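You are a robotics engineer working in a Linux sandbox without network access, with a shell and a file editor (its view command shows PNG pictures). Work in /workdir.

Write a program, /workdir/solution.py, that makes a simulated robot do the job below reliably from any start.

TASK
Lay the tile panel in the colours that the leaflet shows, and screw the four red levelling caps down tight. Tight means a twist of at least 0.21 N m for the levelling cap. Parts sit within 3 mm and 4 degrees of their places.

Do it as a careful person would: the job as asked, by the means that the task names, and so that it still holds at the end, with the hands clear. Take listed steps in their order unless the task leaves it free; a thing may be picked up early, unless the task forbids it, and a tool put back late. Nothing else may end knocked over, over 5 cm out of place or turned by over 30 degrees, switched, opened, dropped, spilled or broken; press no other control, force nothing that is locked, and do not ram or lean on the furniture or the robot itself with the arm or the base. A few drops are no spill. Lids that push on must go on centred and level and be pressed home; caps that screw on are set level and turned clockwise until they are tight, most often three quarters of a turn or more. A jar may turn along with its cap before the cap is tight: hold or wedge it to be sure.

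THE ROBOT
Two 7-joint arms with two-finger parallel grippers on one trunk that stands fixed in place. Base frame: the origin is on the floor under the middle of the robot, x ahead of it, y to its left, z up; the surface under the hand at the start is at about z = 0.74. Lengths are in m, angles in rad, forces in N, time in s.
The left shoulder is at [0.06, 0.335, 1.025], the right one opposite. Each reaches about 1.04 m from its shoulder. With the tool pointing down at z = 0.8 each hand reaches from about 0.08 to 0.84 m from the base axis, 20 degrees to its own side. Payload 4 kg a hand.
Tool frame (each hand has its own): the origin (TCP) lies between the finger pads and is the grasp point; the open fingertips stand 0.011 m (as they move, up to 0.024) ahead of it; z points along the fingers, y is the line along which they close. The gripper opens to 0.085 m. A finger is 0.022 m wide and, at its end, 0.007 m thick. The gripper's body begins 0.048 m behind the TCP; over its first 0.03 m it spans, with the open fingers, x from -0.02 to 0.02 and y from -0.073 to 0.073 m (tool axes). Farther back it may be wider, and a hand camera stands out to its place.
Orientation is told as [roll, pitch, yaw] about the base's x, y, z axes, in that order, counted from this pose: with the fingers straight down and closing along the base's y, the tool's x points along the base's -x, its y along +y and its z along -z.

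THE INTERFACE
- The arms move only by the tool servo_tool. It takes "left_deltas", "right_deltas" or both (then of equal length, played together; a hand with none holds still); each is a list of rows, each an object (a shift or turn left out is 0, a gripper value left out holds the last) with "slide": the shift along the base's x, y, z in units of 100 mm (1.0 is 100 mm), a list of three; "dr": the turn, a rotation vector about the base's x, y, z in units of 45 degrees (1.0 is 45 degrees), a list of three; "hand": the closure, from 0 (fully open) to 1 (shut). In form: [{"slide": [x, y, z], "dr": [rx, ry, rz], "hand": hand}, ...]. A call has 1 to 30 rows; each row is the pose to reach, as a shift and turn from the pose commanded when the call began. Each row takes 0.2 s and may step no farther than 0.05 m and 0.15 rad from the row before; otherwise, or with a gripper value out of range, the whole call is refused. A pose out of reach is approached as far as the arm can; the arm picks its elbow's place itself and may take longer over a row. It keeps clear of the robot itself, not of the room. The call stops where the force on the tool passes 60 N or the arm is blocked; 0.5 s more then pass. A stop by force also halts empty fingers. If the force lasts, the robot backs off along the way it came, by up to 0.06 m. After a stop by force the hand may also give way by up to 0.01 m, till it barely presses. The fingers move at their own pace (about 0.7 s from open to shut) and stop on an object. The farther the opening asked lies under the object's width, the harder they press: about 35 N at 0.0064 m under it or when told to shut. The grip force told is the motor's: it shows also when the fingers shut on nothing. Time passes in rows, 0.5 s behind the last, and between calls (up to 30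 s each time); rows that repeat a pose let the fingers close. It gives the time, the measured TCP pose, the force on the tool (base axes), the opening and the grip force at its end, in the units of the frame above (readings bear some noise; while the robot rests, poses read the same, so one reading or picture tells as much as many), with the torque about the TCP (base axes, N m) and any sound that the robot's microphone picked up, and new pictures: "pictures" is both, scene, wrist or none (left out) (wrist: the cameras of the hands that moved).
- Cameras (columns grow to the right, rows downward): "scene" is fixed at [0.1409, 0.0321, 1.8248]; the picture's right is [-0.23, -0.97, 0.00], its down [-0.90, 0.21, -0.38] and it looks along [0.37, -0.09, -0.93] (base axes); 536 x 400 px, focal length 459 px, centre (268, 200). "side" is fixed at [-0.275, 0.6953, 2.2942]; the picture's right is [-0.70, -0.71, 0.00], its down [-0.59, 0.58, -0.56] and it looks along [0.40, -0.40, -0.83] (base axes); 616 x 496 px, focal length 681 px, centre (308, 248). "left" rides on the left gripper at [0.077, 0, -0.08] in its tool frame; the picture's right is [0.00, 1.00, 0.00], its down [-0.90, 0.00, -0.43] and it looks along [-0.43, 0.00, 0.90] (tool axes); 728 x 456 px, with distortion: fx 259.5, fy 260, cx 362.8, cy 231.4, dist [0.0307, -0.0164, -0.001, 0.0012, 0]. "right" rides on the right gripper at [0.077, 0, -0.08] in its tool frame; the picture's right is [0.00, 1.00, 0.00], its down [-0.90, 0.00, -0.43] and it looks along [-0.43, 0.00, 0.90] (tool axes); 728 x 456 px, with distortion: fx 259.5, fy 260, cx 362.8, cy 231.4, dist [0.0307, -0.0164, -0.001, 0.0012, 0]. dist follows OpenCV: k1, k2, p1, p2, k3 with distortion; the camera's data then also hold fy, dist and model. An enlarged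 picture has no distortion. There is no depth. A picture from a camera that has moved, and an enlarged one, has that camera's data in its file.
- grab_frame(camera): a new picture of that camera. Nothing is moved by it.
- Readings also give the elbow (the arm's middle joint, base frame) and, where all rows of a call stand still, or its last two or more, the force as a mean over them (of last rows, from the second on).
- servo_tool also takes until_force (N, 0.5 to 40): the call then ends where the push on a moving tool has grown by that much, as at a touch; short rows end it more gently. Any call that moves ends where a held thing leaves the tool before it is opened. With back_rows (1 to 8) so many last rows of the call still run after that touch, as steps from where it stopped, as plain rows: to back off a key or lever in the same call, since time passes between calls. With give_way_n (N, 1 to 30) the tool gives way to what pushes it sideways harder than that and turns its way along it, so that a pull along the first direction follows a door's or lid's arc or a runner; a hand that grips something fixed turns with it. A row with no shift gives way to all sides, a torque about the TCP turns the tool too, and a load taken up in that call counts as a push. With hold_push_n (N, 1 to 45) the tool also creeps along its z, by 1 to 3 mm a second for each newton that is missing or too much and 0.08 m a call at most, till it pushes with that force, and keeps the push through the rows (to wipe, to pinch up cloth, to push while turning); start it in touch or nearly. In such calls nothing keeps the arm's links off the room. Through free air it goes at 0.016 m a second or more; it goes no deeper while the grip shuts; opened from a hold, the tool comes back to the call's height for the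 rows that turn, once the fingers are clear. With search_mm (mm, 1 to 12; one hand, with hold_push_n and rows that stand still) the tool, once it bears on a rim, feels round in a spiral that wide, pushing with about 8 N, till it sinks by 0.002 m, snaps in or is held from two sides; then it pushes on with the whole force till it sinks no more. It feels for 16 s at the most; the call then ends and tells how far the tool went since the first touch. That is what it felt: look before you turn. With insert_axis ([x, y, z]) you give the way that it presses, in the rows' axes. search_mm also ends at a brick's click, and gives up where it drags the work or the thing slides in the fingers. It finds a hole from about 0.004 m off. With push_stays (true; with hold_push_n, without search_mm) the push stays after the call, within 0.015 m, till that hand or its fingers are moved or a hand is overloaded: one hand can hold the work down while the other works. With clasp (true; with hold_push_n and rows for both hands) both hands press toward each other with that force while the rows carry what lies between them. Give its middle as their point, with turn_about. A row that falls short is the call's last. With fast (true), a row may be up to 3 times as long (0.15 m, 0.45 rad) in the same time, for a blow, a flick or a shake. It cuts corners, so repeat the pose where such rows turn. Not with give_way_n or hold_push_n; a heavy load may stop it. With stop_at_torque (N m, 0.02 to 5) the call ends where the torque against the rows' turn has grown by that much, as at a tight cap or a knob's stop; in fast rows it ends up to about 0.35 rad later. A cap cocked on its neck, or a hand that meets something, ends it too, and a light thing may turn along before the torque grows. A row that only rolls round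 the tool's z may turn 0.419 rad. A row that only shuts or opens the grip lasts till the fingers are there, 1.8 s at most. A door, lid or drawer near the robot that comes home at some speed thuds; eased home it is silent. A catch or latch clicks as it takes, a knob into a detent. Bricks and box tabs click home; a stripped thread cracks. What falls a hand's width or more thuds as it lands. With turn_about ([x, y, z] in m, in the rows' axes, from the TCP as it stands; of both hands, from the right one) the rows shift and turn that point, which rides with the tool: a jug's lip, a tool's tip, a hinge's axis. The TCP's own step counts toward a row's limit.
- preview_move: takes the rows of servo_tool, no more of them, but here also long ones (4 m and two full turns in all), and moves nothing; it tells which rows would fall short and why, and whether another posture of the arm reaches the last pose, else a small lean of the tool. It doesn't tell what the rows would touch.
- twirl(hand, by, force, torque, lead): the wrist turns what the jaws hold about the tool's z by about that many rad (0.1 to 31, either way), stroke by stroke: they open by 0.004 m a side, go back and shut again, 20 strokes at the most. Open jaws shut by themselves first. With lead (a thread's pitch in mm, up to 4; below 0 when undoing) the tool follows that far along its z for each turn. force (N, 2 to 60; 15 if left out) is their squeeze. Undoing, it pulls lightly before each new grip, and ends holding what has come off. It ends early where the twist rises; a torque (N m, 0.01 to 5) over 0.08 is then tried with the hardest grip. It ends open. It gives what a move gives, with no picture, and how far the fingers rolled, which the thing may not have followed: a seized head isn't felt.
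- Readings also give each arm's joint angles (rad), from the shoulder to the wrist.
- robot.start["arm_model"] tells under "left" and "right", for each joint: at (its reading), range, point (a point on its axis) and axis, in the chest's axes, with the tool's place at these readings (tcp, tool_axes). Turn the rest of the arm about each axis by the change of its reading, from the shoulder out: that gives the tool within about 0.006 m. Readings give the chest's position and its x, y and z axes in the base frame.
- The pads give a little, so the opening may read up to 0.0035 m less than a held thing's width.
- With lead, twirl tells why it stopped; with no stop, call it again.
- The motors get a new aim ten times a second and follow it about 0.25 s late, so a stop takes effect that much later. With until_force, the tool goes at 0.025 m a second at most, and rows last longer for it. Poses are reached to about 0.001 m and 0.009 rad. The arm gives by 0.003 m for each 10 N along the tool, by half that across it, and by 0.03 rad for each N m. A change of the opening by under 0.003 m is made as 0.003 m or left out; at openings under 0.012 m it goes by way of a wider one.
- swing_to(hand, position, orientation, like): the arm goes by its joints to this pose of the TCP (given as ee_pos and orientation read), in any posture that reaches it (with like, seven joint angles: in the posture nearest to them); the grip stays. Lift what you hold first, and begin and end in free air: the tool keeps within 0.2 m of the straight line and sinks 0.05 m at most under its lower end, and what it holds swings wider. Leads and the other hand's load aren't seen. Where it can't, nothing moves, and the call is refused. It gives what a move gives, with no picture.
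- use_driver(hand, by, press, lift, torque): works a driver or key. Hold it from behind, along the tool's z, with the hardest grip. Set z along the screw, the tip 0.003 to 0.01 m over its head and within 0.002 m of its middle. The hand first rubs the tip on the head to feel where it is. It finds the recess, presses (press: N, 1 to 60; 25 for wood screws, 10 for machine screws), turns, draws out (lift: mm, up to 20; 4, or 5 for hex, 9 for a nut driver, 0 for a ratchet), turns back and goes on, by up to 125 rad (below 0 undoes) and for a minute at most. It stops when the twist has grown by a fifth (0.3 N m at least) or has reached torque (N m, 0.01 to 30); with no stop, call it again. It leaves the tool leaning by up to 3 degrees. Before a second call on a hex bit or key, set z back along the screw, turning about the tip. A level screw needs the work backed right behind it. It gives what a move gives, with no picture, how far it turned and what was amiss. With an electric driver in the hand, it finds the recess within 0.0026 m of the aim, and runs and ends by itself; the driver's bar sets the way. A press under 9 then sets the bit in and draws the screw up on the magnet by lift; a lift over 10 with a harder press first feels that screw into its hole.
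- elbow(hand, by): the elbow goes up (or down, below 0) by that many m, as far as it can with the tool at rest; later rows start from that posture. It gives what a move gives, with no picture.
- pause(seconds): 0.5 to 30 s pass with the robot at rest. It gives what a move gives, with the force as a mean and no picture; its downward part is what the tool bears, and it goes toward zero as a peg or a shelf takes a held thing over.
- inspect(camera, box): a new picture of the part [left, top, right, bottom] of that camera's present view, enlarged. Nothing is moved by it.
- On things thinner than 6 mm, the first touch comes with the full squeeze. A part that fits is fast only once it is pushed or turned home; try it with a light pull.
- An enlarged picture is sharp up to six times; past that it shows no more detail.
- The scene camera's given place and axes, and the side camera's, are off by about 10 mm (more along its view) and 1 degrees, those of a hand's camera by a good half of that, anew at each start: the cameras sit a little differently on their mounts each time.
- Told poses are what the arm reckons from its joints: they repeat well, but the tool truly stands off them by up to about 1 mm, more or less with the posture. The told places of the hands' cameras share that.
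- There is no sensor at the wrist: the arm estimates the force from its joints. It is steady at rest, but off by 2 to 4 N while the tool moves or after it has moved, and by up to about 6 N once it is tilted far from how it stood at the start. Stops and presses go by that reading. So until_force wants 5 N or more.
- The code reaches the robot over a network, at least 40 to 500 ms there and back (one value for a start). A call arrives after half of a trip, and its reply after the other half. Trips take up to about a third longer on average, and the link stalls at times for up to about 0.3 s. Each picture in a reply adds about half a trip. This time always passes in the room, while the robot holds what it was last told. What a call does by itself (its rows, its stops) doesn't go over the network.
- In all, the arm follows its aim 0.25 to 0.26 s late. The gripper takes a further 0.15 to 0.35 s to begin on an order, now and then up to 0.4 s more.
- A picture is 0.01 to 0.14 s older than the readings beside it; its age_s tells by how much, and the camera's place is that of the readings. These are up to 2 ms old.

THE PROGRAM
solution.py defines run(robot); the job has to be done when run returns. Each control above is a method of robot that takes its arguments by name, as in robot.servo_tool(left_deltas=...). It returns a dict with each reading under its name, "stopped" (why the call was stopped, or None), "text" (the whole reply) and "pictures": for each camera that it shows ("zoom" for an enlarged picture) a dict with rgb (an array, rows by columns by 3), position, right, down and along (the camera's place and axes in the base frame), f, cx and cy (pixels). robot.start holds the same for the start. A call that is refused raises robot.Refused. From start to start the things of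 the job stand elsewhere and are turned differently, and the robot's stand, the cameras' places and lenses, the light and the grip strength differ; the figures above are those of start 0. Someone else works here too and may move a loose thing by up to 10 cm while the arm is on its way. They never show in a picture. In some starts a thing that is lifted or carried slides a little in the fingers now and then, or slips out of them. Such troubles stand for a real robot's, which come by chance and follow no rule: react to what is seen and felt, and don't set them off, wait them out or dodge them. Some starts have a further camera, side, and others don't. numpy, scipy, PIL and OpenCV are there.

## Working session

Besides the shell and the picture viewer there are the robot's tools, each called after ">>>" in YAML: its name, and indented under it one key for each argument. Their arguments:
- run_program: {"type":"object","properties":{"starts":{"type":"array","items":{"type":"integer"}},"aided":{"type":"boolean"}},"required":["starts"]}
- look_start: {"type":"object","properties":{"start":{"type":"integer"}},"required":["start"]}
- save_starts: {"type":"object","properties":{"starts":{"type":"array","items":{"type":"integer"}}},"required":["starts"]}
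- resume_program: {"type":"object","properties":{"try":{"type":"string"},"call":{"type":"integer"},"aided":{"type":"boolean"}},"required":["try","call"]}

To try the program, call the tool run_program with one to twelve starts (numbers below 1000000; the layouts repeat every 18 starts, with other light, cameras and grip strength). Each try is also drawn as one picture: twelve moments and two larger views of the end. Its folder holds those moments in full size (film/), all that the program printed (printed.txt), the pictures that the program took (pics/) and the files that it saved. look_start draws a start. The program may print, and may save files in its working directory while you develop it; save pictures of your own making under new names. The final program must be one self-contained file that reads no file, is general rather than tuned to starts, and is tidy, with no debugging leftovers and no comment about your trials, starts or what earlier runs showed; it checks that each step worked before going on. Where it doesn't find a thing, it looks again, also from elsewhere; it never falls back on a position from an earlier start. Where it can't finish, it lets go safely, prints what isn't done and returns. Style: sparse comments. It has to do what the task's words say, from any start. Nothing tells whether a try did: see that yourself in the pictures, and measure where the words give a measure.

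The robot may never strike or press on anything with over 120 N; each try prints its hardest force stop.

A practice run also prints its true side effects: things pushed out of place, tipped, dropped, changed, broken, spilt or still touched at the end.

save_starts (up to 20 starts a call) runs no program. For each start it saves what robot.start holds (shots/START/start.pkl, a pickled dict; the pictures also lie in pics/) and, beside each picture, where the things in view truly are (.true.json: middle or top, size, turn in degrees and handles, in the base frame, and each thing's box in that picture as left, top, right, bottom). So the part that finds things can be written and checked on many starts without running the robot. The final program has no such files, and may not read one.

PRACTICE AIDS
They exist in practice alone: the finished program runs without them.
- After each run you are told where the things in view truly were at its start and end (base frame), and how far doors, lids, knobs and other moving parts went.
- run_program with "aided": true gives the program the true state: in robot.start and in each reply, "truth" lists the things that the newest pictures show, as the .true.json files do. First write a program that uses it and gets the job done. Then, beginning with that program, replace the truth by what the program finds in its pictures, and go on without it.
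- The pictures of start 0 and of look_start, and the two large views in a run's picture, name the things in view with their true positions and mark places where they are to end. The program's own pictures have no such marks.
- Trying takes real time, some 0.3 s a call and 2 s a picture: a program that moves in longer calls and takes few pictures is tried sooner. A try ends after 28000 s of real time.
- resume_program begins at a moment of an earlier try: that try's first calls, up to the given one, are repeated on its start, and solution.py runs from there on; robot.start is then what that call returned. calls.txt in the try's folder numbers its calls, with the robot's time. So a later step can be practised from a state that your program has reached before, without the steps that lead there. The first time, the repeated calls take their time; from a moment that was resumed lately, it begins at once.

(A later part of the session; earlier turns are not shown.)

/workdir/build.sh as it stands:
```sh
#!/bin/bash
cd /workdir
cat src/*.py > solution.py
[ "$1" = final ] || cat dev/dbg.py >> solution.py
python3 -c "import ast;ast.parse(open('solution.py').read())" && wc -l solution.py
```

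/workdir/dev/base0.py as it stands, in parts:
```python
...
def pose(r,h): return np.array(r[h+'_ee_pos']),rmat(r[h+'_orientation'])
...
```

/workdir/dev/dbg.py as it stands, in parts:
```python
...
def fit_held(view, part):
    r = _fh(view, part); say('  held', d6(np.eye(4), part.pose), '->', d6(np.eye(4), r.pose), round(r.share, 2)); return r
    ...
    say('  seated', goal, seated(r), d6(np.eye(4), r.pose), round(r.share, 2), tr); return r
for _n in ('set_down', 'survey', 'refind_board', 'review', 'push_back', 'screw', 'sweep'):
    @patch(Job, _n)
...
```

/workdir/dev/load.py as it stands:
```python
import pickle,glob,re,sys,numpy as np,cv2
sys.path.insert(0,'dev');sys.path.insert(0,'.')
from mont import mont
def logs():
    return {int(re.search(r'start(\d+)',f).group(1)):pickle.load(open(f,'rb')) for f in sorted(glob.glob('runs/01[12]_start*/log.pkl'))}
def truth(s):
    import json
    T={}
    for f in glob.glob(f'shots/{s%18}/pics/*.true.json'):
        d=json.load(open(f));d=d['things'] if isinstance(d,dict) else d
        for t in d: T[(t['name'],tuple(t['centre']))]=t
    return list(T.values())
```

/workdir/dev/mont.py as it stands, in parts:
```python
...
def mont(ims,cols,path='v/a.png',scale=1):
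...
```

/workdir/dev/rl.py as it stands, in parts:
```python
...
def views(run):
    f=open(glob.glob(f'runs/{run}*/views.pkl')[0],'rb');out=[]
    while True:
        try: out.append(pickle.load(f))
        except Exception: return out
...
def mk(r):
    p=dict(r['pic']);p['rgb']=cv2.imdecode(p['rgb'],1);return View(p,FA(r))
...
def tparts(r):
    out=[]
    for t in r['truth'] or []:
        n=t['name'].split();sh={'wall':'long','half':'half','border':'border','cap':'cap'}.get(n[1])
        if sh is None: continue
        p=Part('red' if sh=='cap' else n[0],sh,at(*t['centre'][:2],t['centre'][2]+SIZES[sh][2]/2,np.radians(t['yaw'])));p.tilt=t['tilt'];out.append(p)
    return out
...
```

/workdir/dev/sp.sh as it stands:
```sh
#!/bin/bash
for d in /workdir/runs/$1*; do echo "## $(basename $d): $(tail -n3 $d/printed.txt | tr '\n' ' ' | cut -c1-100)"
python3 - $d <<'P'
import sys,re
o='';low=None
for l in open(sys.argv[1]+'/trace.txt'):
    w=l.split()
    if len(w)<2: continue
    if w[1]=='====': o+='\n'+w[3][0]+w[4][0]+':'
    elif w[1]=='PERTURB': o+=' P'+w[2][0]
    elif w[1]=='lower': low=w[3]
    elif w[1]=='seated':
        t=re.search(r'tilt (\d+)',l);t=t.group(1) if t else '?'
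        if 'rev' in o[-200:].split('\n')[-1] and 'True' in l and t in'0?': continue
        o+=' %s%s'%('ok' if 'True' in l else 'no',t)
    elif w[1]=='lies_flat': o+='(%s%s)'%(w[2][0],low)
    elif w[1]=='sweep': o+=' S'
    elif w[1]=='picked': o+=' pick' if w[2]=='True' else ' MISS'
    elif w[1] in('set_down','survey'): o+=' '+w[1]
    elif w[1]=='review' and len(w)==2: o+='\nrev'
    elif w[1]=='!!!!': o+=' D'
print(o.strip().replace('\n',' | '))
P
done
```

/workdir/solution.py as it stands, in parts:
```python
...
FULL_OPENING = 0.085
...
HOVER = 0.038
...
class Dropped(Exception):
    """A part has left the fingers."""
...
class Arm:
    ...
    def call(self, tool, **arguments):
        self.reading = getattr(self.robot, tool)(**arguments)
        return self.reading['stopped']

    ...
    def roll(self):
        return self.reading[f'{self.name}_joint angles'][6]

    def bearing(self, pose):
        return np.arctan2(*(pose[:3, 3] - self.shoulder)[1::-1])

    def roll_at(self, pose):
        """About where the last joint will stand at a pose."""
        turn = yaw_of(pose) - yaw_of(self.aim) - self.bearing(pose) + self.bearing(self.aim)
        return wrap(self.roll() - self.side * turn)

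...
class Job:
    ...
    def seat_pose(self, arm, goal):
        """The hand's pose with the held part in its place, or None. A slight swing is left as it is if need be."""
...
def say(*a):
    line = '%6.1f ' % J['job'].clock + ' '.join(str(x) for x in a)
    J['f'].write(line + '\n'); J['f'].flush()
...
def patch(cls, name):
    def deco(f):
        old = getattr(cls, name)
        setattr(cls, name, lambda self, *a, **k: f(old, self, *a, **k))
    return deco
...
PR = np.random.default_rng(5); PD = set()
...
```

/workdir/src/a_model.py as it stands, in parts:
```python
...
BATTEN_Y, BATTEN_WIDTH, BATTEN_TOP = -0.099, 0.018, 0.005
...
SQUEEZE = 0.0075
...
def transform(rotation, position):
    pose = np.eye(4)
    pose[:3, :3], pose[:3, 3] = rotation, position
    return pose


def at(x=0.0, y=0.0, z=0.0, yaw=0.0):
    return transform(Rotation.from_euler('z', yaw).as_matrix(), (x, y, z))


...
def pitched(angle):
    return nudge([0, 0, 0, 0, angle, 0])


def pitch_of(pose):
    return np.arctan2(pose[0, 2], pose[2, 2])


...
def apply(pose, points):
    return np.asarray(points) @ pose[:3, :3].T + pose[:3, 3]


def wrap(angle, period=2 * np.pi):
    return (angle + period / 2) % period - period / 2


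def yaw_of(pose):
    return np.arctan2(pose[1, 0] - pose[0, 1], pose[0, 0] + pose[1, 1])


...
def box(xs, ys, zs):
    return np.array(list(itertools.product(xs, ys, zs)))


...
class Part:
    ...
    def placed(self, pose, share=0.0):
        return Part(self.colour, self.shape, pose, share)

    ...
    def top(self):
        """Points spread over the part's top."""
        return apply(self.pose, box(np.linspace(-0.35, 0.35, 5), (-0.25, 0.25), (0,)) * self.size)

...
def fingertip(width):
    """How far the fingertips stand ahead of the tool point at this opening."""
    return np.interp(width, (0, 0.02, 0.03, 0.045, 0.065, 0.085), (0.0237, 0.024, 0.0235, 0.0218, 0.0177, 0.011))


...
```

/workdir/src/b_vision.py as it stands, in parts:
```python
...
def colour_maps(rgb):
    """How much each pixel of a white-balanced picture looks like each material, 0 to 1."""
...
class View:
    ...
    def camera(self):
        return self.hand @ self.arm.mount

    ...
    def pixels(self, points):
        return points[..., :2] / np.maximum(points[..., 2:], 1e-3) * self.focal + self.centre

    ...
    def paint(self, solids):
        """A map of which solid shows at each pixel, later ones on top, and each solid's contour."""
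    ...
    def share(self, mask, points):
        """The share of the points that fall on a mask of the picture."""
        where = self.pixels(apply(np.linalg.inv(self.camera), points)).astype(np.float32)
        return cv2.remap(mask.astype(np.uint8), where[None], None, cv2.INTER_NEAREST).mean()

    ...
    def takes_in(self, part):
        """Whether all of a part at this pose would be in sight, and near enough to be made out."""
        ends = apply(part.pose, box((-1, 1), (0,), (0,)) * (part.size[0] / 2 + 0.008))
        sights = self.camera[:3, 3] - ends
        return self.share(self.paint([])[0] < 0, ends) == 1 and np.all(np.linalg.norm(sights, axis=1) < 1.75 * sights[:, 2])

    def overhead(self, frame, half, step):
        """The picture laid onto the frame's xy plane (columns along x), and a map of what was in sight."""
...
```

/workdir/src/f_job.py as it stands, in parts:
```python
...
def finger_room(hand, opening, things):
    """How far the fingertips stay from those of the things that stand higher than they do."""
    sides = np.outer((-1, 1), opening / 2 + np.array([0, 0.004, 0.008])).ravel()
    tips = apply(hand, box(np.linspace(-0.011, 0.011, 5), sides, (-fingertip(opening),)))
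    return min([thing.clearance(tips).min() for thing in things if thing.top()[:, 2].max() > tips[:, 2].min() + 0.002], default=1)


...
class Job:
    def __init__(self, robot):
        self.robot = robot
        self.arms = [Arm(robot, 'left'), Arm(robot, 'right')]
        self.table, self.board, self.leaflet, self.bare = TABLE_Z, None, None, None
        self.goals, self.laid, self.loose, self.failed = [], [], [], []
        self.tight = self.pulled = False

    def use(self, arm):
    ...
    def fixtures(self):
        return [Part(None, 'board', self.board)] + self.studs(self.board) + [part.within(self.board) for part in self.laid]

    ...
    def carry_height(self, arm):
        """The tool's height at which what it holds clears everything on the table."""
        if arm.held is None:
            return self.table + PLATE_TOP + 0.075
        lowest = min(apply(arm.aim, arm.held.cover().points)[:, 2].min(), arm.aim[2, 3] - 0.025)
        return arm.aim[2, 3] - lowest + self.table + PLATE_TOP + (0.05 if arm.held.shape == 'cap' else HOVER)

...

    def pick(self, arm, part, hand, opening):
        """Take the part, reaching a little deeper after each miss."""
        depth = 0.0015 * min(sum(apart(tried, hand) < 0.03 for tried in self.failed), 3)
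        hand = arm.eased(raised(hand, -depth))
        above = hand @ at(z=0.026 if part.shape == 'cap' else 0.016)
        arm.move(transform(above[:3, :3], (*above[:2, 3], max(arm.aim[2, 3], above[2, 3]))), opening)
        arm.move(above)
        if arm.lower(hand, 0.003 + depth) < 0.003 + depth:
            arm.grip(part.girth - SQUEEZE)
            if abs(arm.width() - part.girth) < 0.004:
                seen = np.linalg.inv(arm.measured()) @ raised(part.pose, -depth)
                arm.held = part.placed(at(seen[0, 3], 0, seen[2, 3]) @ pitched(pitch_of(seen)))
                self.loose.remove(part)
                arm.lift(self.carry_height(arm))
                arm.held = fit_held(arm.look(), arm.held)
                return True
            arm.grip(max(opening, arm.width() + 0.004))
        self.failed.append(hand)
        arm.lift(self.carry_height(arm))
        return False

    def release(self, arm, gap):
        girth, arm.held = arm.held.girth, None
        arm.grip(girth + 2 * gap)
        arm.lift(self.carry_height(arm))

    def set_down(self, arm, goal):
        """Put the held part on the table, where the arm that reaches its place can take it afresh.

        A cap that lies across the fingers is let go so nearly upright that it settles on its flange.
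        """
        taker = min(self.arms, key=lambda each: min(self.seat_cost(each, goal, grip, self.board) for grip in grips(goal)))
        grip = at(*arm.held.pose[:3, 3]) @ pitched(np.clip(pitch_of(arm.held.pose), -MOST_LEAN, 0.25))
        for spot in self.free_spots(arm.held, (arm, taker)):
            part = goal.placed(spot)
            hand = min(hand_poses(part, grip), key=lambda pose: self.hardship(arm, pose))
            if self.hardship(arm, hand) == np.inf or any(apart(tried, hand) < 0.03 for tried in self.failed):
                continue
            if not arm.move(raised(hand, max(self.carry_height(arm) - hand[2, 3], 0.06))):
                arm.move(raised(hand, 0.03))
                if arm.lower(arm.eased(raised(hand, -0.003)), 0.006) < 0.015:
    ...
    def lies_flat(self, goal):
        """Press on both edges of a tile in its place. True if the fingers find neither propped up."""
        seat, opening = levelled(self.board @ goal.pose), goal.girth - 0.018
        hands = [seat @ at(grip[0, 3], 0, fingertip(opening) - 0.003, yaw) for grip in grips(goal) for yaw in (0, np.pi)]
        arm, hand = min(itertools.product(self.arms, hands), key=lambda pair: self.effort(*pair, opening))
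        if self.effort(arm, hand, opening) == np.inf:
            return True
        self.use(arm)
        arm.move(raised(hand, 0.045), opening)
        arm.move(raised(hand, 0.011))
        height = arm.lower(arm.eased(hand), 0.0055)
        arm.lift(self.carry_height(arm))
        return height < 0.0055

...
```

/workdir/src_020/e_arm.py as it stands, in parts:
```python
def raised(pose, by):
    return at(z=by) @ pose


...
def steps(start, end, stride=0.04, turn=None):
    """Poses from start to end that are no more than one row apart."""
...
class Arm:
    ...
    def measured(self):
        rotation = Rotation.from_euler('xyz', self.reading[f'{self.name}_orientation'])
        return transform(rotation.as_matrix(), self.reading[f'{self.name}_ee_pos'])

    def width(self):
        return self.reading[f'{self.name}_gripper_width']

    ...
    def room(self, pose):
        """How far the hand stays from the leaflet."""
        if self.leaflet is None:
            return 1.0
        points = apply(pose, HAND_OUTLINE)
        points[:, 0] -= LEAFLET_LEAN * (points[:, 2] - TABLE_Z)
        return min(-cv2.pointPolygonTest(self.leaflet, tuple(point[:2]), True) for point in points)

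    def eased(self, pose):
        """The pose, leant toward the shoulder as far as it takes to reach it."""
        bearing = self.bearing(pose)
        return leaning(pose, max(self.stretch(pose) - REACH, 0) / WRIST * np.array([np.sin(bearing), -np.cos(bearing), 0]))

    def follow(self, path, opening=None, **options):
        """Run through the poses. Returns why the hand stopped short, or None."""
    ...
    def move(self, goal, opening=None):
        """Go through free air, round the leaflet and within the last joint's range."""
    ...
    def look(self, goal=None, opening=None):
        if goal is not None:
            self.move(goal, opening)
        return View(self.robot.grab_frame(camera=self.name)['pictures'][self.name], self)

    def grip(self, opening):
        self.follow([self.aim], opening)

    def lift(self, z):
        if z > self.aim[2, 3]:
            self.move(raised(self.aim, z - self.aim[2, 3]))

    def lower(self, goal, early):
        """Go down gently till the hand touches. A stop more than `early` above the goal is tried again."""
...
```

View /workdir/v/a.png

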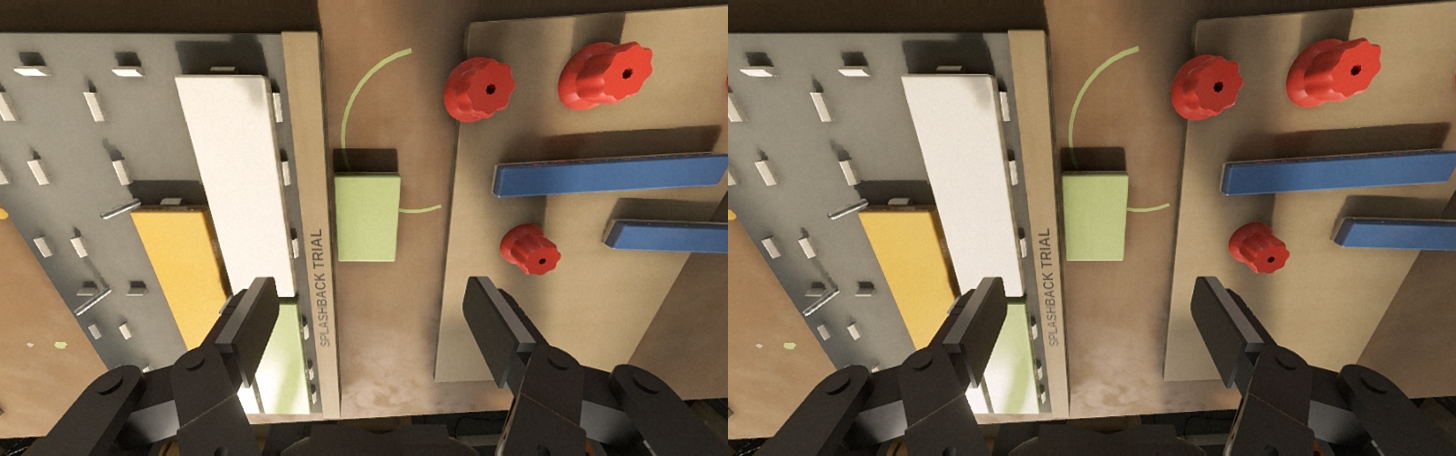

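```bash
cd /workdir; python3 - <<'E'
def sub(f,a,b,n=1):
    s=open(f).read();assert s.count(a)==n,(f,a,s.count(a));open(f,'w').write(s.replace(a,b))
f='src/f_job.py'
s=open(f).read()
a=s.index('    def pick(self');b=s.index('    def release(self')
s=s[:a]+'''    def pick(self, arm, part, hand, opening):
        """Take the part, reaching a little deeper after each miss. If a finger is in the way, make room."""
        depth = 0.0015 * min(self.misses, 3)
        hand = arm.eased(raised(hand, -depth))
        above = hand @ at(z=depth + (0.026 if part.shape == 'cap' else 0.016))
        arm.move(transform(above[:3, :3], (*above[:2, 3], max(arm.aim[2, 3], above[2, 3]))), opening)
        arm.move(above)
        blocked = arm.lower(hand, 0.003 + depth) > 0.003 + depth
        if not blocked:
            arm.grip(part.girth - SQUEEZE)
            if abs(arm.width() - part.girth) < 0.004:
                seen = np.linalg.inv(arm.measured()) @ raised(part.pose, -depth)
                arm.held = part.placed(at(seen[0, 3], 0, seen[2, 3]) @ pitched(pitch_of(seen)))
                self.loose.remove(part)
                self.misses = 0
                arm.lift(self.carry_height(arm))
                arm.held = fit_held(arm.look(), arm.held)
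                return True
            self.misses += 1
            arm.grip(max(opening, arm.width() + 0.004))
        self.failed.append(hand)
        arm.lift(self.carry_height(arm))
        if blocked or self.misses > 2:
            self.drag(arm, part, hand)
        return False

    def drag(self, arm, part, hand):
        """Draw a part a little way aside by pressing on its top."""
        others = [thing for thing in self.fixtures() + self.loose if thing is not part]
        across = at(yaw=wrap(yaw_of(hand), np.pi))[:3, 1] * (-1) ** len(self.failed)
        shifts = [at(*way * 0.018) for way in (across, -across, np.cross(across, (0, 0, 1)), np.cross(across, (0, 0, -1)))]
        shift = max(shifts, key=lambda each: min(finger_room(each @ hand, part.girth + 0.014, others), 0.002))
        press = at(*apply(part.pose, (0, 0, -part.size[2] / 2)) + (0, 0, fingertip(0)), yaw_of(hand))
        arm.move(raised(press, 0.06), 0)
        arm.move(raised(press, part.size[2] / 2 + 0.012))
        arm.lower(arm.eased(press), part.size[2])
        arm.follow(steps(arm.aim, arm.eased(shift @ raised(arm.aim, -0.002)), 0.003), until_force=25)
        arm.lift(self.carry_height(arm))
        part.pose = shift @ part.pose

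'''+s[b:]
open(f,'w').write(s)
sub(f,'        self.tight = self.pulled = False\n','        self.tight, self.pulled, self.misses = False, False, 0\n')
sub(f,'''arm.eased(hand), 0.0055)''','''arm.eased(hand), 0.005)''')
sub(f,'return height < 0.0055','return height < 0.005')
sub('dev/dbg.py',"'screw', 'sweep')","'screw', 'sweep', 'drag')")
sub('dev/sp.sh',"('set_down','survey')","('set_down','survey','drag')")
E
cat dev/state.py; grep -n "grab_frame" runs/022_start227/calls.txt | sed -n 43,46p
```

```text
# prints code that rebuilds the Job as it stood at a view of a logged run
exec(open('dev/rl.py').read())
V=views(sys.argv[1]);call=int(sys.argv[2]);V=[r for r in V if r['call']<=call+1];r=V[-1]
A={h:[q for q in V if q['hand']==h][-1] for h in('left','right')}
print('''
def restore(robot):
    robot.start.update(robot.pause(seconds=0.5))
    job=Job(robot);job.board=np.array(%s);job.table=%r;job.leaflet=np.float32(%s)
    for arm,m,c in zip(job.arms,%s,%s): arm.mount,arm.cast,arm.leaflet=np.array(m),np.float32(c),job.leaflet
    job.goals=[Part(c,s,at(u,v,0.012)) for c,(s,u,v) in zip('green white white yellow green white green blue blue'.split(),SEATS)]+[Part('red','cap',at(u,v,0.037)) for u,v in STUDS]
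    job.laid=job.goals[:%d];vs=[]
    for arm in job.arms:
        job.use(arm);vs.append(job.overlook(arm,0.55,0.02))
    job.bare=bare_table(vs,at(*MAP_MIDDLE,job.table),MAP_HALF,MAP_STEP)
    return job
'''%(r['board'].tolist(),float(r['table']),r['leaflet'].tolist(),[A[h]['mount'].tolist() for h in A],[A[h]['cast'].tolist() for h in A],len(r['laid'])))
187:187 412.3 s grab_frame
189:189 414.6 s grab_frame
191:191 422.9 s grab_frame
197:197 437.6 s grab_frame
```

```bash
cd /workdir; python3 - <<'E'
import glob,re
for d in sorted(glob.glob('runs/01[3-6]*')+glob.glob('runs/02[0-2]*')):
    try: L=open(d+'/trace.txt').read().split('\n')
    except: continue
    o='';t0=0
    for i,l in enumerate(L):
        w=l.split()
        if len(w)>2 and w[1]=='pick': k='c' if 'cap' in l else w[4][0];t0=float(w[0])
        if 'picked True' in l: o+=k;tp=float(w[0])
        if 'DROPPED' in l and 'PERTURB' not in L[i-1]:
            o+=('' if any('picked True' in x for x in L[i-12:i] if float(x.split()[0])>t0) else k+'^')+'!'
    print(d[5:],o)
E
```

```text
013_start0 llhlhllb!bbcccc
013_start3 llhhlhllbbbbcccccc
014_start204 llhhlhlllbbbbbbbbbb
014_start210 llhhlhlllllllll
016_start222 ll!lhlhllbbbcccc
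016_start223 l!ll!l!lhhlhllbbbbcccccc
016_start228 llhlhlllbbbcccccc
016_start231 llhlhllbbbcccccc
020_start217 l^!llhlhllbbcccc
020_start218 llh
020_start220 llhhlhllbbcccc
020_start221 llhhlhllbbcccc
020_start224 llhlh!h
020_start225 llh!hlhllbbcccc
021_start218 llhlhllbbb
021_start224 llhlhll!b^!b
021_start226 llhhlhllbb
021_start227 llhlhhhhhhhhhh
021_start229 lllhlhllbbb
021_start230 llhhlhllbbb
022_start218 llhllhllbbb
022_start224 l^!l!ll!lhlh!hllbb!b
022_start226 llhhlhllbb
022_start227 llhlh!
022_start229 llhlhllbbb
022_start232 llhhlhllbbb
```

```bash
cd /workdir; cat > dev/perturb2.py <<'E'
PD = set()
@patch(Job, 'hover')
def _(old, self, arm, goal):
    hand = self.seat_pose(arm, goal)
    if hand is None or id(goal) in PD: return old(self, arm, goal)
    PD.add(id(goal)); PR = np.random.default_rng(int(hand[0, 3] * 1e6)); hand = raised(hand, HOVER)
    turn = arm.bearing(hand) - arm.bearing(arm.aim) - arm.side * (arm.roll_at(hand) - arm.roll())
    path = [arm.eased(p) for p in steps(arm.aim, hand, 0.035, turn=turn)]
    k = int(PR.uniform(0.15, 0.85) * min(len(path), 26))
    say('PERTURB drop', k, len(path))
    path = (path + path[-1:] * 4)[:k + 4]
    rows = [{'slide': ((pose - arm.aim)[:3, 3] * 10).tolist(), 'dr': (Rotation.from_matrix(pose[:3, :3] @ arm.aim[:3, :3].T).as_rotvec() * 4 / np.pi).tolist()} for pose in path]
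    rows[k]['hand'] = 1 - (goal.girth + 0.01) / FULL_OPENING
    arm.held = None
    arm.call('servo_tool', **{arm.name + '_deltas': rows}); arm.aim = arm.measured()
    raise Dropped(arm)
E
./build.sh; cat dev/perturb2.py >> solution.py
```

```text
1515 solution.py
```

>>> run_program:
  starts: [227,233,230,226,229,232]
  aided: true

```text
start 227: the program ran to its end; ended at 947 s after 474 calls; force stops 0; side effects: none; picture: runs/023_start227/film.png
truly, at the start (base frame, m): tile backer board middle [0.603, -0.075, 0.763], turned -6.0 degrees; green wall tile middle [0.559, 0.314, 0.755], turned -98.0 degrees; white wall tile middle [0.696, 0.26, 0.755], turned -103.0 degrees; white half tile middle [0.555, -0.414, 0.755], turned -92.0 degrees; yellow wall tile middle [0.46, -0.409, 0.755], turned -84.0 degrees; green half tile middle [0.559, -0.318, 0.755], turned -92.0 degrees; white wall tile middle [0.488, 0.324, 0.755], turned -98.0 degrees; green wall tile middle [0.631, 0.304, 0.755], turned -98.0 degrees; blue border tile middle [0.609, -0.458, 0.755], turned -98.0 degrees; blue border tile middle [0.664, -0.37, 0.755], turned -92.0 degrees; levelling cap middle [0.72, -0.282, 0.761], turned 93.0 degrees; levelling cap middle [0.721, -0.348, 0.761], turned -92.0 degrees; levelling cap middle [0.613, -0.329, 0.761], turned 100.0 degrees; levelling cap middle [0.717, -0.444, 0.761], turned -92.0 degrees; small tile board middle [0.6, -0.368, 0.744], turned -92.0 degrees; long tile board middle [0.595, 0.309, 0.744], turned -98.0 degrees
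truly, at the end (base frame, m): tile backer board middle [0.603, -0.075, 0.763], turned -6.0 degrees; green wall tile middle [0.679, -0.04, 0.767], turned -6.0 degrees; white wall tile middle [0.535, -0.026, 0.767], turned -6.0 degrees; white half tile middle [0.494, -0.073, 0.767], turned -6.0 degrees; yellow wall tile middle [0.603, -0.083, 0.767], turned -6.0 degrees; green half tile middle [0.711, -0.094, 0.767], turned -6.0 degrees; white wall tile middle [0.67, -0.14, 0.767], turned 174.0 degrees; green wall tile middle [0.525, -0.126, 0.767], turned 174.0 degrees; blue border tile middle [0.539, 0.011, 0.767], turned -6.0 degrees; blue border tile middle [0.662, -0.26, 0.753], turned -44.0 degrees; levelling cap middle [0.722, -0.28, 0.761], turned 94.0 degrees; levelling cap middle [0.721, -0.348, 0.761], turned -92.0 degrees; levelling cap middle [0.613, -0.329, 0.761], turned 100.0 degrees; levelling cap middle [0.717, -0.444, 0.761], turned -92.0 degrees; small tile board middle [0.6, -0.368, 0.744], turned -92.0 degrees; long tile board middle [0.595, 0.309, 0.744], turned -98.0 degrees
Stopped: no blue border tile could be picked up.
Not done: blue border tile, levelling cap, levelling cap, levelling cap, levelling cap
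clock 947 real 1123 views 123 drops 14

start 233: the program ran to its end; ended at 717 s after 360 calls; force stops 0; side effects: none; picture: runs/023_start233/film.png
truly, at the start (base frame, m): tile backer board middle [0.58, -0.068, 0.763], turned -171.0 degrees; green wall tile middle [0.544, 0.195, 0.755], turned -89.0 degrees; white wall tile middle [0.711, 0.204, 0.755], turned 83.0 degrees; white half tile middle [0.551, -0.414, 0.755], turned -87.0 degrees; yellow wall tile middle [0.463, -0.389, 0.755], turned -113.0 degrees; green half tile middle [0.545, -0.318, 0.755], turned -87.0 degrees; white wall tile middle [0.463, 0.274, 0.755], turned 75.0 degrees; green wall tile middle [0.616, 0.197, 0.755], turned -89.0 degrees; blue border tile middle [0.608, -0.362, 0.755], turned -87.0 degrees; blue border tile middle [0.655, -0.36, 0.755], turned -87.0 degrees; levelling cap middle [0.707, -0.285, 0.761], turned -87.0 degrees; levelling cap middle [0.709, -0.333, 0.761], turned -87.0 degrees; levelling cap middle [0.712, -0.38, 0.761], turned -87.0 degrees; levelling cap middle [0.715, -0.428, 0.761], turned -87.0 degrees; small tile board middle [0.591, -0.363, 0.744], turned -87.0 degrees; long tile board middle [0.58, 0.196, 0.744], turned -89.0 degrees
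truly, at the end (base frame, m): tile backer board middle [0.58, -0.068, 0.763], turned -171.0 degrees; green wall tile middle [0.514, -0.12, 0.767], turned -171.0 degrees; white wall tile middle [0.499, -0.022, 0.767], turned 9.0 degrees; white half tile middle [0.686, -0.043, 0.767], turned 9.0 degrees; yellow wall tile middle [0.578, -0.06, 0.767], turned 9.0 degrees; green half tile middle [0.471, -0.076, 0.767], turned 9.0 degrees; white wall tile middle [0.658, -0.098, 0.767], turned 9.0 degrees; green wall tile middle [0.643, 0.001, 0.767], turned 9.0 degrees; blue border tile middle [0.664, -0.135, 0.767], turned 9.0 degrees; blue border tile middle [0.541, -0.211, 0.75], turned 4.0 degrees; levelling cap middle [0.723, -0.306, 0.761], turned -42.0 degrees; levelling cap middle [0.709, -0.334, 0.761], turned -86.0 degrees; levelling cap middle [0.712, -0.38, 0.761], turned -87.0 degrees; levelling cap middle [0.715, -0.428, 0.761], turned -87.0 degrees; small tile board middle [0.591, -0.363, 0.744], turned -87.0 degrees; long tile board middle [0.58, 0.196, 0.744], turned -89.0 degrees
Stopped: no blue border tile could be picked up.
Not done: blue border tile, levelling cap, levelling cap, levelling cap, levelling cap
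clock 717 real 835 views 104 drops 9

start 230: the program ran to its end; ended at 1564 s after 661 calls; force stops 0; side effects: none; picture: runs/023_start230/film.png
truly, at the start (base frame, m): tile backer board middle [0.607, 0.061, 0.763], turned -88.0 degrees; green wall tile middle [0.609, 0.37, 0.755], turned -87.0 degrees; white wall tile middle [0.774, 0.37, 0.755], turned 103.0 degrees; white half tile middle [0.597, -0.337, 0.755], turned -89.0 degrees; yellow wall tile middle [0.525, -0.29, 0.755], turned -89.0 degrees; green half tile middle [0.596, -0.241, 0.755], turned -89.0 degrees; white wall tile middle [0.506, 0.432, 0.755], turned -93.0 degrees; green wall tile middle [0.681, 0.374, 0.755], turned -87.0 degrees; blue border tile middle [0.657, -0.289, 0.755], turned -89.0 degrees; blue border tile middle [0.704, -0.288, 0.755], turned -89.0 degrees; levelling cap middle [0.759, -0.216, 0.761], turned -89.0 degrees; levelling cap middle [0.76, -0.264, 0.761], turned -89.0 degrees; levelling cap middle [0.76, -0.312, 0.761], turned -89.0 degrees; levelling cap middle [0.76, -0.36, 0.761], turned -89.0 degrees; small tile board middle [0.64, -0.289, 0.744], turned -89.0 degrees; long tile board middle [0.645, 0.372, 0.744], turned -87.0 degrees
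truly, at the end (base frame, m): tile backer board middle [0.607, 0.061, 0.763], turned -88.0 degrees; green wall tile middle [0.546, 0.132, 0.767], turned -88.0 degrees; white wall tile middle [0.646, 0.135, 0.767], turned 92.0 degrees; white half tile middle [0.595, 0.17, 0.767], turned 92.0 degrees; yellow wall tile middle [0.599, 0.061, 0.767], turned -88.0 degrees; green half tile middle [0.603, -0.047, 0.767], turned -88.0 degrees; white wall tile middle [0.551, -0.013, 0.767], turned -88.0 degrees; green wall tile middle [0.652, -0.01, 0.767], turned -88.0 degrees; blue border tile middle [0.683, 0.136, 0.767], turned 92.0 degrees; blue border tile middle [0.688, -0.008, 0.767], turned -88.0 degrees; levelling cap middle [0.626, -0.011, 0.785], turned -63.0 degrees; levelling cap middle [0.674, 0.064, 0.785], turned -53.0 degrees; levelling cap middle [0.621, 0.134, 0.785], turned 115.0 degrees; levelling cap middle [0.574, 0.06, 0.785], turned 119.0 degrees; long tile board middle [0.645, 0.372, 0.744], turned -87.0 degrees; small tile board middle [0.64, -0.289, 0.744], turned -89.0 degrees
The panel is laid and its four caps are tight.
clock 1564 real 1977 views 134 drops 13

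start 226: the program ran to its end; ended at 739 s after 394 calls; force stops 0; side effects: none; picture: runs/023_start226/film.png
truly, at the start (base frame, m): tile backer board middle [0.547, 0.157, 0.763], turned 169.0 degrees; green wall tile middle [0.504, 0.42, 0.755], turned -90.0 degrees; white wall tile middle [0.671, 0.403, 0.755], turned 54.0 degrees; white half tile middle [0.51, -0.311, 0.755], turned -75.0 degrees; yellow wall tile middle [0.431, -0.316, 0.755], turned -64.0 degrees; green half tile middle [0.485, -0.218, 0.755], turned -75.0 degrees; white wall tile middle [0.416, 0.508, 0.755], turned -94.0 degrees; green wall tile middle [0.576, 0.42, 0.755], turned -90.0 degrees; blue border tile middle [0.555, -0.249, 0.755], turned -75.0 degrees; blue border tile middle [0.601, -0.236, 0.755], turned -75.0 degrees; levelling cap middle [0.636, -0.152, 0.761], turned -75.0 degrees; levelling cap middle [0.648, -0.198, 0.761], turned -75.0 degrees; levelling cap middle [0.661, -0.245, 0.761], turned -75.0 degrees; levelling cap middle [0.674, -0.291, 0.761], turned -75.0 degrees; small tile board middle [0.539, -0.253, 0.744], turned -75.0 degrees; long tile board middle [0.54, 0.42, 0.744], turned -90.0 degrees
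truly, at the end (base frame, m): tile backer board middle [0.547, 0.157, 0.763], turned 169.0 degrees; green wall tile middle [0.468, 0.13, 0.767], turned -11.0 degrees; white wall tile middle [0.611, 0.103, 0.767], turned -11.0 degrees; white half tile middle [0.655, 0.144, 0.767], turned -11.0 degrees; yellow wall tile middle [0.549, 0.165, 0.767], turned -11.0 degrees; green half tile middle [0.442, 0.186, 0.767], turned -11.0 degrees; white wall tile middle [0.487, 0.228, 0.767], turned 169.0 degrees; green wall tile middle [0.629, 0.2, 0.767], turned -11.0 degrees; blue border tile middle [0.603, 0.009, 0.75], turned -21.0 degrees; blue border tile middle [0.603, 0.065, 0.767], turned -11.0 degrees; levelling cap middle [0.636, -0.152, 0.761], turned -75.0 degrees; levelling cap middle [0.648, -0.198, 0.761], turned -75.0 degrees; levelling cap middle [0.661, -0.245, 0.761], turned -75.0 degrees; levelling cap middle [0.674, -0.291, 0.761], turned -75.0 degrees; long tile board middle [0.54, 0.42, 0.744], turned -90.0 degrees; small tile board middle [0.539, -0.253, 0.744], turned -75.0 degrees
Stopped: no blue border tile could be picked up.
Not done: blue border tile, levelling cap, levelling cap, levelling cap, levelling cap
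clock 739 real 901 views 115 drops 8

start 229: the program ran to its end; ended at 1766 s after 693 calls; force stops 0; side effects: none; picture: runs/023_start229/film.png
truly, at the start (base frame, m): tile backer board middle [0.64, 0.102, 0.763], turned 70.0 degrees; green wall tile middle [0.575, 0.42, 0.755], turned -87.0 degrees; white wall tile middle [0.741, 0.393, 0.755], turned 83.0 degrees; white half tile middle [0.589, -0.26, 0.755], turned -87.0 degrees; yellow wall tile middle [0.515, -0.216, 0.755], turned -87.0 degrees; green half tile middle [0.584, -0.164, 0.755], turned -87.0 degrees; white wall tile middle [0.503, 0.416, 0.755], turned -87.0 degrees; green wall tile middle [0.665, 0.405, 0.755], turned 97.0 degrees; blue border tile middle [0.646, -0.208, 0.755], turned -87.0 degrees; blue border tile middle [0.693, -0.206, 0.755], turned -87.0 degrees; levelling cap middle [0.745, -0.131, 0.761], turned -87.0 degrees; levelling cap middle [0.748, -0.179, 0.761], turned -87.0 degrees; levelling cap middle [0.75, -0.227, 0.761], turned -87.0 degrees; levelling cap middle [0.753, -0.275, 0.761], turned -87.0 degrees; long tile board middle [0.611, 0.422, 0.744], turned -87.0 degrees; small tile board middle [0.629, -0.209, 0.744], turned -87.0 degrees
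truly, at the end (base frame, m): tile backer board middle [0.64, 0.102, 0.763], turned 70.0 degrees; green wall tile middle [0.625, 0.184, 0.767], turned -110.0 degrees; white wall tile middle [0.577, 0.048, 0.767], turned 71.0 degrees; white half tile middle [0.612, -0.003, 0.767], turned 70.0 degrees; yellow wall tile middle [0.648, 0.099, 0.767], turned -109.0 degrees; green half tile middle [0.685, 0.201, 0.767], turned -110.0 degrees; white wall tile middle [0.72, 0.15, 0.767], turned -110.0 degrees; green wall tile middle [0.671, 0.013, 0.767], turned 70.0 degrees; blue border tile middle [0.541, 0.06, 0.767], turned -110.0 degrees; blue border tile middle [0.59, 0.197, 0.767], turned -110.0 degrees; levelling cap middle [0.577, 0.124, 0.785], turned 126.0 degrees; levelling cap middle [0.648, 0.176, 0.785], turned 157.0 degrees; levelling cap middle [0.6, 0.039, 0.785], turned -45.0 degrees; levelling cap middle [0.671, 0.091, 0.785], turned 104.0 degrees; long tile board middle [0.611, 0.422, 0.744], turned -87.0 degrees
The panel is laid and its four caps are tight.
clock 1766 real 2335 views 142 drops 13

start 232: the program ran to its end; ended at 651 s after 344 calls; force stops 0; side effects: none; picture: runs/023_start232/film.png
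truly, at the start (base frame, m): tile backer board middle [0.629, 0.02, 0.763], turned -97.0 degrees; green wall tile middle [0.559, 0.365, 0.755], turned -105.0 degrees; white wall tile middle [0.727, 0.386, 0.755], turned -80.0 degrees; white half tile middle [0.546, -0.371, 0.755], turned -98.0 degrees; yellow wall tile middle [0.481, -0.313, 0.755], turned -98.0 degrees; green half tile middle [0.559, -0.276, 0.755], turned -98.0 degrees; white wall tile middle [0.489, 0.383, 0.755], turned -105.0 degrees; green wall tile middle [0.628, 0.346, 0.755], turned -105.0 degrees; blue border tile middle [0.612, -0.332, 0.755], turned -98.0 degrees; blue border tile middle [0.659, -0.338, 0.755], turned -98.0 degrees; levelling cap middle [0.724, -0.275, 0.761], turned -98.0 degrees; levelling cap middle [0.717, -0.322, 0.761], turned -98.0 degrees; levelling cap middle [0.711, -0.37, 0.761], turned -98.0 degrees; levelling cap middle [0.704, -0.417, 0.761], turned -98.0 degrees; small tile board middle [0.595, -0.329, 0.744], turned -98.0 degrees; long tile board middle [0.593, 0.355, 0.744], turned -105.0 degrees
truly, at the end (base frame, m): tile backer board middle [0.616, 0.022, 0.763], turned -97.0 degrees; green wall tile middle [0.559, 0.365, 0.755], turned -105.0 degrees; white wall tile middle [0.55, -0.043, 0.767], turned -97.0 degrees; white half tile middle [0.62, 0.132, 0.767], turned 84.0 degrees; yellow wall tile middle [0.608, 0.024, 0.767], turned -96.0 degrees; green half tile middle [0.595, -0.085, 0.767], turned -97.0 degrees; white wall tile middle [0.469, 0.135, 0.746], turned -97.0 degrees; green wall tile middle [0.566, 0.101, 0.767], turned -97.0 degrees; blue border tile middle [0.612, -0.332, 0.755], turned -98.0 degrees; blue border tile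 middle [0.659, -0.338, 0.755], turned -98.0 degrees; levelling cap middle [0.724, -0.275, 0.761], turned -98.0 degrees; levelling cap middle [0.717, -0.322, 0.761], turned -98.0 degrees; levelling cap middle [0.711, -0.37, 0.761], turned -98.0 degrees; levelling cap middle [0.704, -0.417, 0.761], turned -98.0 degrees; long tile board middle [0.593, 0.355, 0.744], turned -105.0 degrees; small tile board middle [0.595, -0.329, 0.744], turned -98.0 degrees
Stopped: no white long tile could be picked up.
Not done: white long tile, green long tile, blue border tile, blue border tile, levelling cap, levelling cap, levelling cap, levelling cap
clock 651 real 753 views 91 drops 5
```

```bash
cd /workdir; dev/sp.sh 023 | sed 's/ pick Pd D/ */g; s/(T[0-9.]*)//g'
```

```text
## 023_start226: Stopped: no blue border tile could be picked up. Not done: blue border tile, levelling cap, levellin
gl: * pick ok0 | wl: * no? no? no? no? no? no? pick ok0 | wh: pick set_down * no? no? pick ok0 | yl: * pick ok0 | gh: * pick ok0 | wl: * no? no? pick ok0 | gl: * pick ok0 | bb: * no? no? pick ok0 | bb: survey survey survey
## 023_start227: Stopped: no blue border tile could be picked up. Not done: blue border tile, levelling cap, levellin
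gl: * D pick D pick ok0 | wl: * no? no? pick no3 S no3 S no2 S ok0 | wh: * MISS pick ok0 | yl: * no? no? pick ok0 | gh: * pick D no0 no0 pick ok0 | wl: * pick ok0 | gl: * no14 no14 pick ok0 | bb: * no? no? no? D drag MISS D drag MISS pick ok0 | bb: * survey survey survey
## 023_start229: The panel is laid and its four caps are tight. clock 1766 real 2335 views 142 drops 13 
gl: * pick ok0 | wl: * no? no? pick ok0 | wh: * pick ok0 | yl: * survey MISS MISS drag MISS drag MISS drag MISS drag MISS drag MISS pick ok0 | gh: * survey pick ok0 | wl: * pick ok0 | gl: * no? no? pick ok0 | bb: MISS * pick ok0 | bb: * survey pick ok0 | rev | lc: pick set_down * pick ok? | lc: * pick ok? | lc: pick set_down * pick ok? | lc: * pick ok? | rev
## 023_start230: The panel is laid and its four caps are tight. clock 1564 real 1977 views 134 drops 13 
gl: * no0 no0 no0 no0 no0 no0 pick ok0 | wl: * pick ok0 | wh: pick set_down * pick ok0 | yl: * pick ok0 | gh: * no? no? pick ok0 | wl: * no0 no0 pick ok0 | gl: * pick ok0 | bb: pick set_down * no? no? pick ok0 | bb: * survey pick ok0 | rev | lc: * pick ok? | lc: pick set_down * pick ok? | lc: * pick ok? | lc: pick set_down * pick ok? | rev
## 023_start232: Stopped: no white long tile could be picked up. Not done: white long tile, green long tile, blue bor
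gl: * no3 S ok3(F5.3) S no3 S ok3(F5.6) S no3 S no3 S pick ok0 | wl: * pick ok0 | wh: pick set_down * no? no? pick ok0 | yl: * no? no? no? no? no? no? MISS pick ok0 | gh: * no? no? pick ok0 | wl: survey survey survey
## 023_start233: Stopped: no blue border tile could be picked up. Not done: blue border tile, levelling cap, levellin
gl: * pick ok0 | wl: * no? no? pick ok0 | wh: * no? no? pick ok0 | yl: * no? no? pick ok0 | gh: * no? no? pick ok0 | wl: * pick ok0 | gl: * pick ok0 | bb: * no? no? pick ok0 | bb: * no? no? survey survey survey
```

```bash
cd /workdir; cat > dev/w11.py <<'E'
exec(open('dev/rl.py').read());from mont import mont
ims=[]
for run,xy in (('023_start227',(0.662,-0.26)),('023_start233',(0.541,-0.211)),('023_start226',(0.603,0.009)),('023_start232',(0.469,0.135))):
    V=views(run);C=[]
    for r in V[-45:]:
        T=[t for t in tparts(r) if np.hypot(*(t.pose[:2,3]-xy))<0.004]
        if T:
            v=mk(r);C.append((np.linalg.norm(v.camera[:3,3]-T[0].pose[:3,3]),r['i'],v,T[0]))
    C.sort(key=lambda c:c[0]);print(run,[(c[1],round(c[0],2)) for c in C[:5]],C[0][3].tilt)
    for d,i,v,t in (C[0],C[2]):
        z=2;im=cv2.resize(v.raw,None,fx=z,fy=z,interpolation=cv2.INTER_CUBIC).clip(0,255).astype('u1')
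        c=v.pixels(apply(np.linalg.inv(v.camera),t.pose[:3,3]))*z
        x,y=int(np.clip(c[0],220,1456-220)),int(np.clip(c[1],220,912-220))
        ims.append(im[y-220:y+220,x-220:x+220])
mont(ims[0::2]+ims[1::2],4)
E
python3 dev/w11.py
```

```text
023_start227 [(104, np.float64(0.28)), (115, np.float64(0.38)), (114, np.float64(0.38)), (109, np.float64(0.39)), (108, np.float64(0.39))] 172
023_start233 [(83, np.float64(0.18)), (84, np.float64(0.2)), (85, np.float64(0.27)), (90, np.float64(0.35)), (96, np.float64(0.36))] 90
023_start226 [(95, np.float64(0.18)), (90, np.float64(0.19)), (96, np.float64(0.19)), (91, np.float64(0.21)), (92, np.float64(0.28))] 90
023_start232 [(60, np.float64(0.22)), (61, np.float64(0.22)), (46, np.float64(0.23)), (59, np.float64(0.23)), (50, np.float64(0.23))] 180
```

View /workdir/v/a.png

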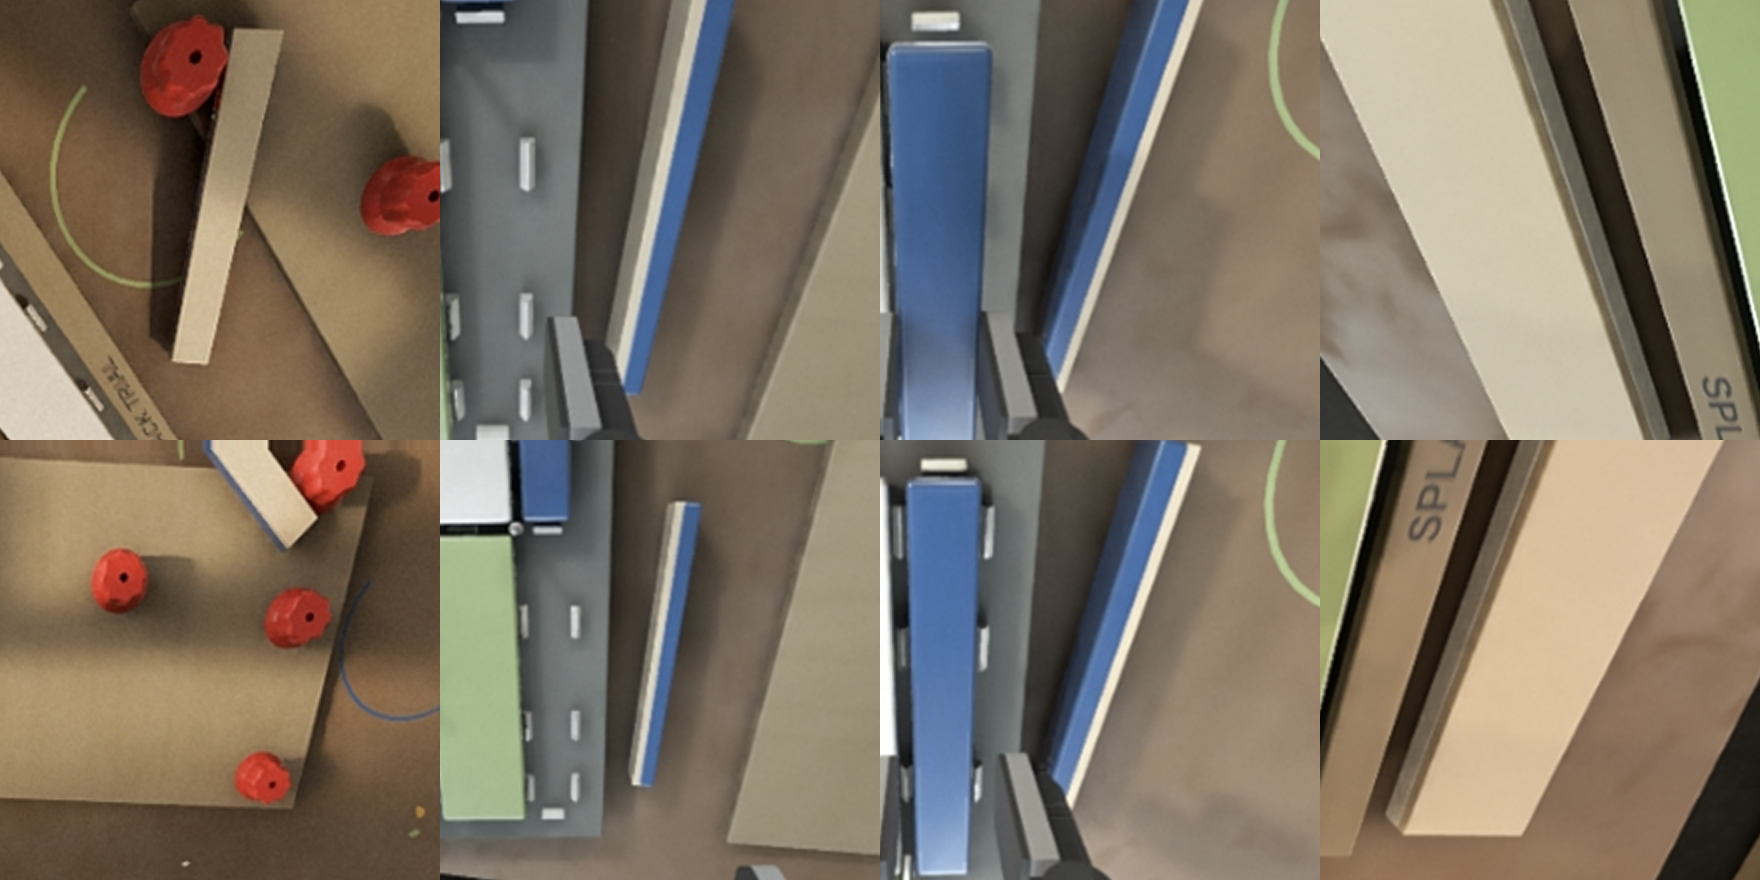

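```bash
cd /workdir; cat > dev/w12.py <<'E'
exec(open('dev/rl.py').read())
def stat(v,P):
    c=v.pixels(apply(np.linalg.inv(v.camera),P)).astype('f4')
    rgb=np.median(cv2.remap(cv2.blur(v.rgb,(3,3)),c[None],None,1)[0],0);l=np.log(rgb+2);return l[0]-l[1],l[2]-l[1],rgb.mean()
def level(v,r):
    h=v.camera[2,3]-0.74;rgb,seen=v.overhead(at(*v.camera[:2,3],0.755),(min(.45,1.6*h),)*2,h/220);w=colour_maps(rgb)['wood']>0.5
    return np.median(rgb.mean(-1)[w]) if w.sum()>100 else 110
for run in ('023_start227','023_start232'):
    V=views(run);E=[]
    for r in V[16:]:
        for t in tparts(r):
            if t.tilt>150 and t.shape!='cap':
                v=mk(r)
                if v.takes_in(t): s=stat(v,t.top());E.append((*s,s[2]/level(v,r)))
    print(run,len(E));print(np.percentile(E,[0,25,50,75,100],axis=0).round(2))
print('batten, mats, wood')
for run in sorted(glob.glob('runs/016*')+glob.glob('runs/020*')+glob.glob('runs/023*')):
    V=views(run[5:]);B=[];M=[];W=[]
    for r in V[15:50:2]:
        v=mk(r);L=level(v,r);free=v.paint([])[0]<0
        P=apply(r['board'],box(np.linspace(-.15,.15,12),(BATTEN_Y,),(BATTEN_TOP,)))
        if v.share(free,P)>.9: s=stat(v,P);B.append((*s,s[2]/L))
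        h=v.camera[2,3]-0.74;rgb,seen=v.overhead(at(*v.camera[:2,3],0.755),(min(.45,1.6*h),)*2,h/220);w=colour_maps(rgb)['wood']>0.5
        l=np.log(rgb[w]+2);W.append((np.median(l[:,0]-l[:,1]),np.median(l[:,2]-l[:,1]),L,np.percentile(rgb[w].mean(-1),97)/L))
    print(run[5:],'batten',np.median(B,0).round(2),'max %.2f'%np.max(B,0)[3],'wood',np.nanmedian(W,0).round(2))
E
python3 dev/w12.py 2>&1 | grep -v Warn
```

```text
  return _methods._mean(a, axis=axis, dtype=dtype,
  ret = ret.dtype.type(ret / rcount)
023_start227 5
[[  0.01  -0.06 159.52   1.63]
 [  0.01  -0.06 174.49   1.69]
 [  0.03  -0.05 178.22   2.19]
 [  0.04  -0.01 197.98   2.34]
 [  0.06  -0.   202.68   2.54]]
023_start232 10
[[  0.06  -0.09 168.86   1.48]
 [  0.06  -0.08 178.56   1.56]
 [  0.07  -0.08 185.64   1.66]
 [  0.07  -0.07 191.54   1.76]
 [  0.07  -0.06 197.61   1.81]]
batten, mats, wood
016_start222 batten [  0.12  -0.16 119.58   1.2 ] max 1.20 wood [  0.14  -0.13 134.03   1.29]
016_start223 batten [  0.12  -0.14 130.52   1.27] max 1.27 wood [  0.16  -0.16 107.23   1.38]
Traceback (most recent call last):
  File "/workdir/dev/w12.py", line 25, in <module>
    print(run[5:],'batten',np.median(B,0).round(2),'max %.2f'%np.max(B,0)[3],'wood',np.nanmedian(W,0).round(2))
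                                                              ~~~~~~^^^^^
ValueError: zero-size array to reduction operation maximum which has no identity
```

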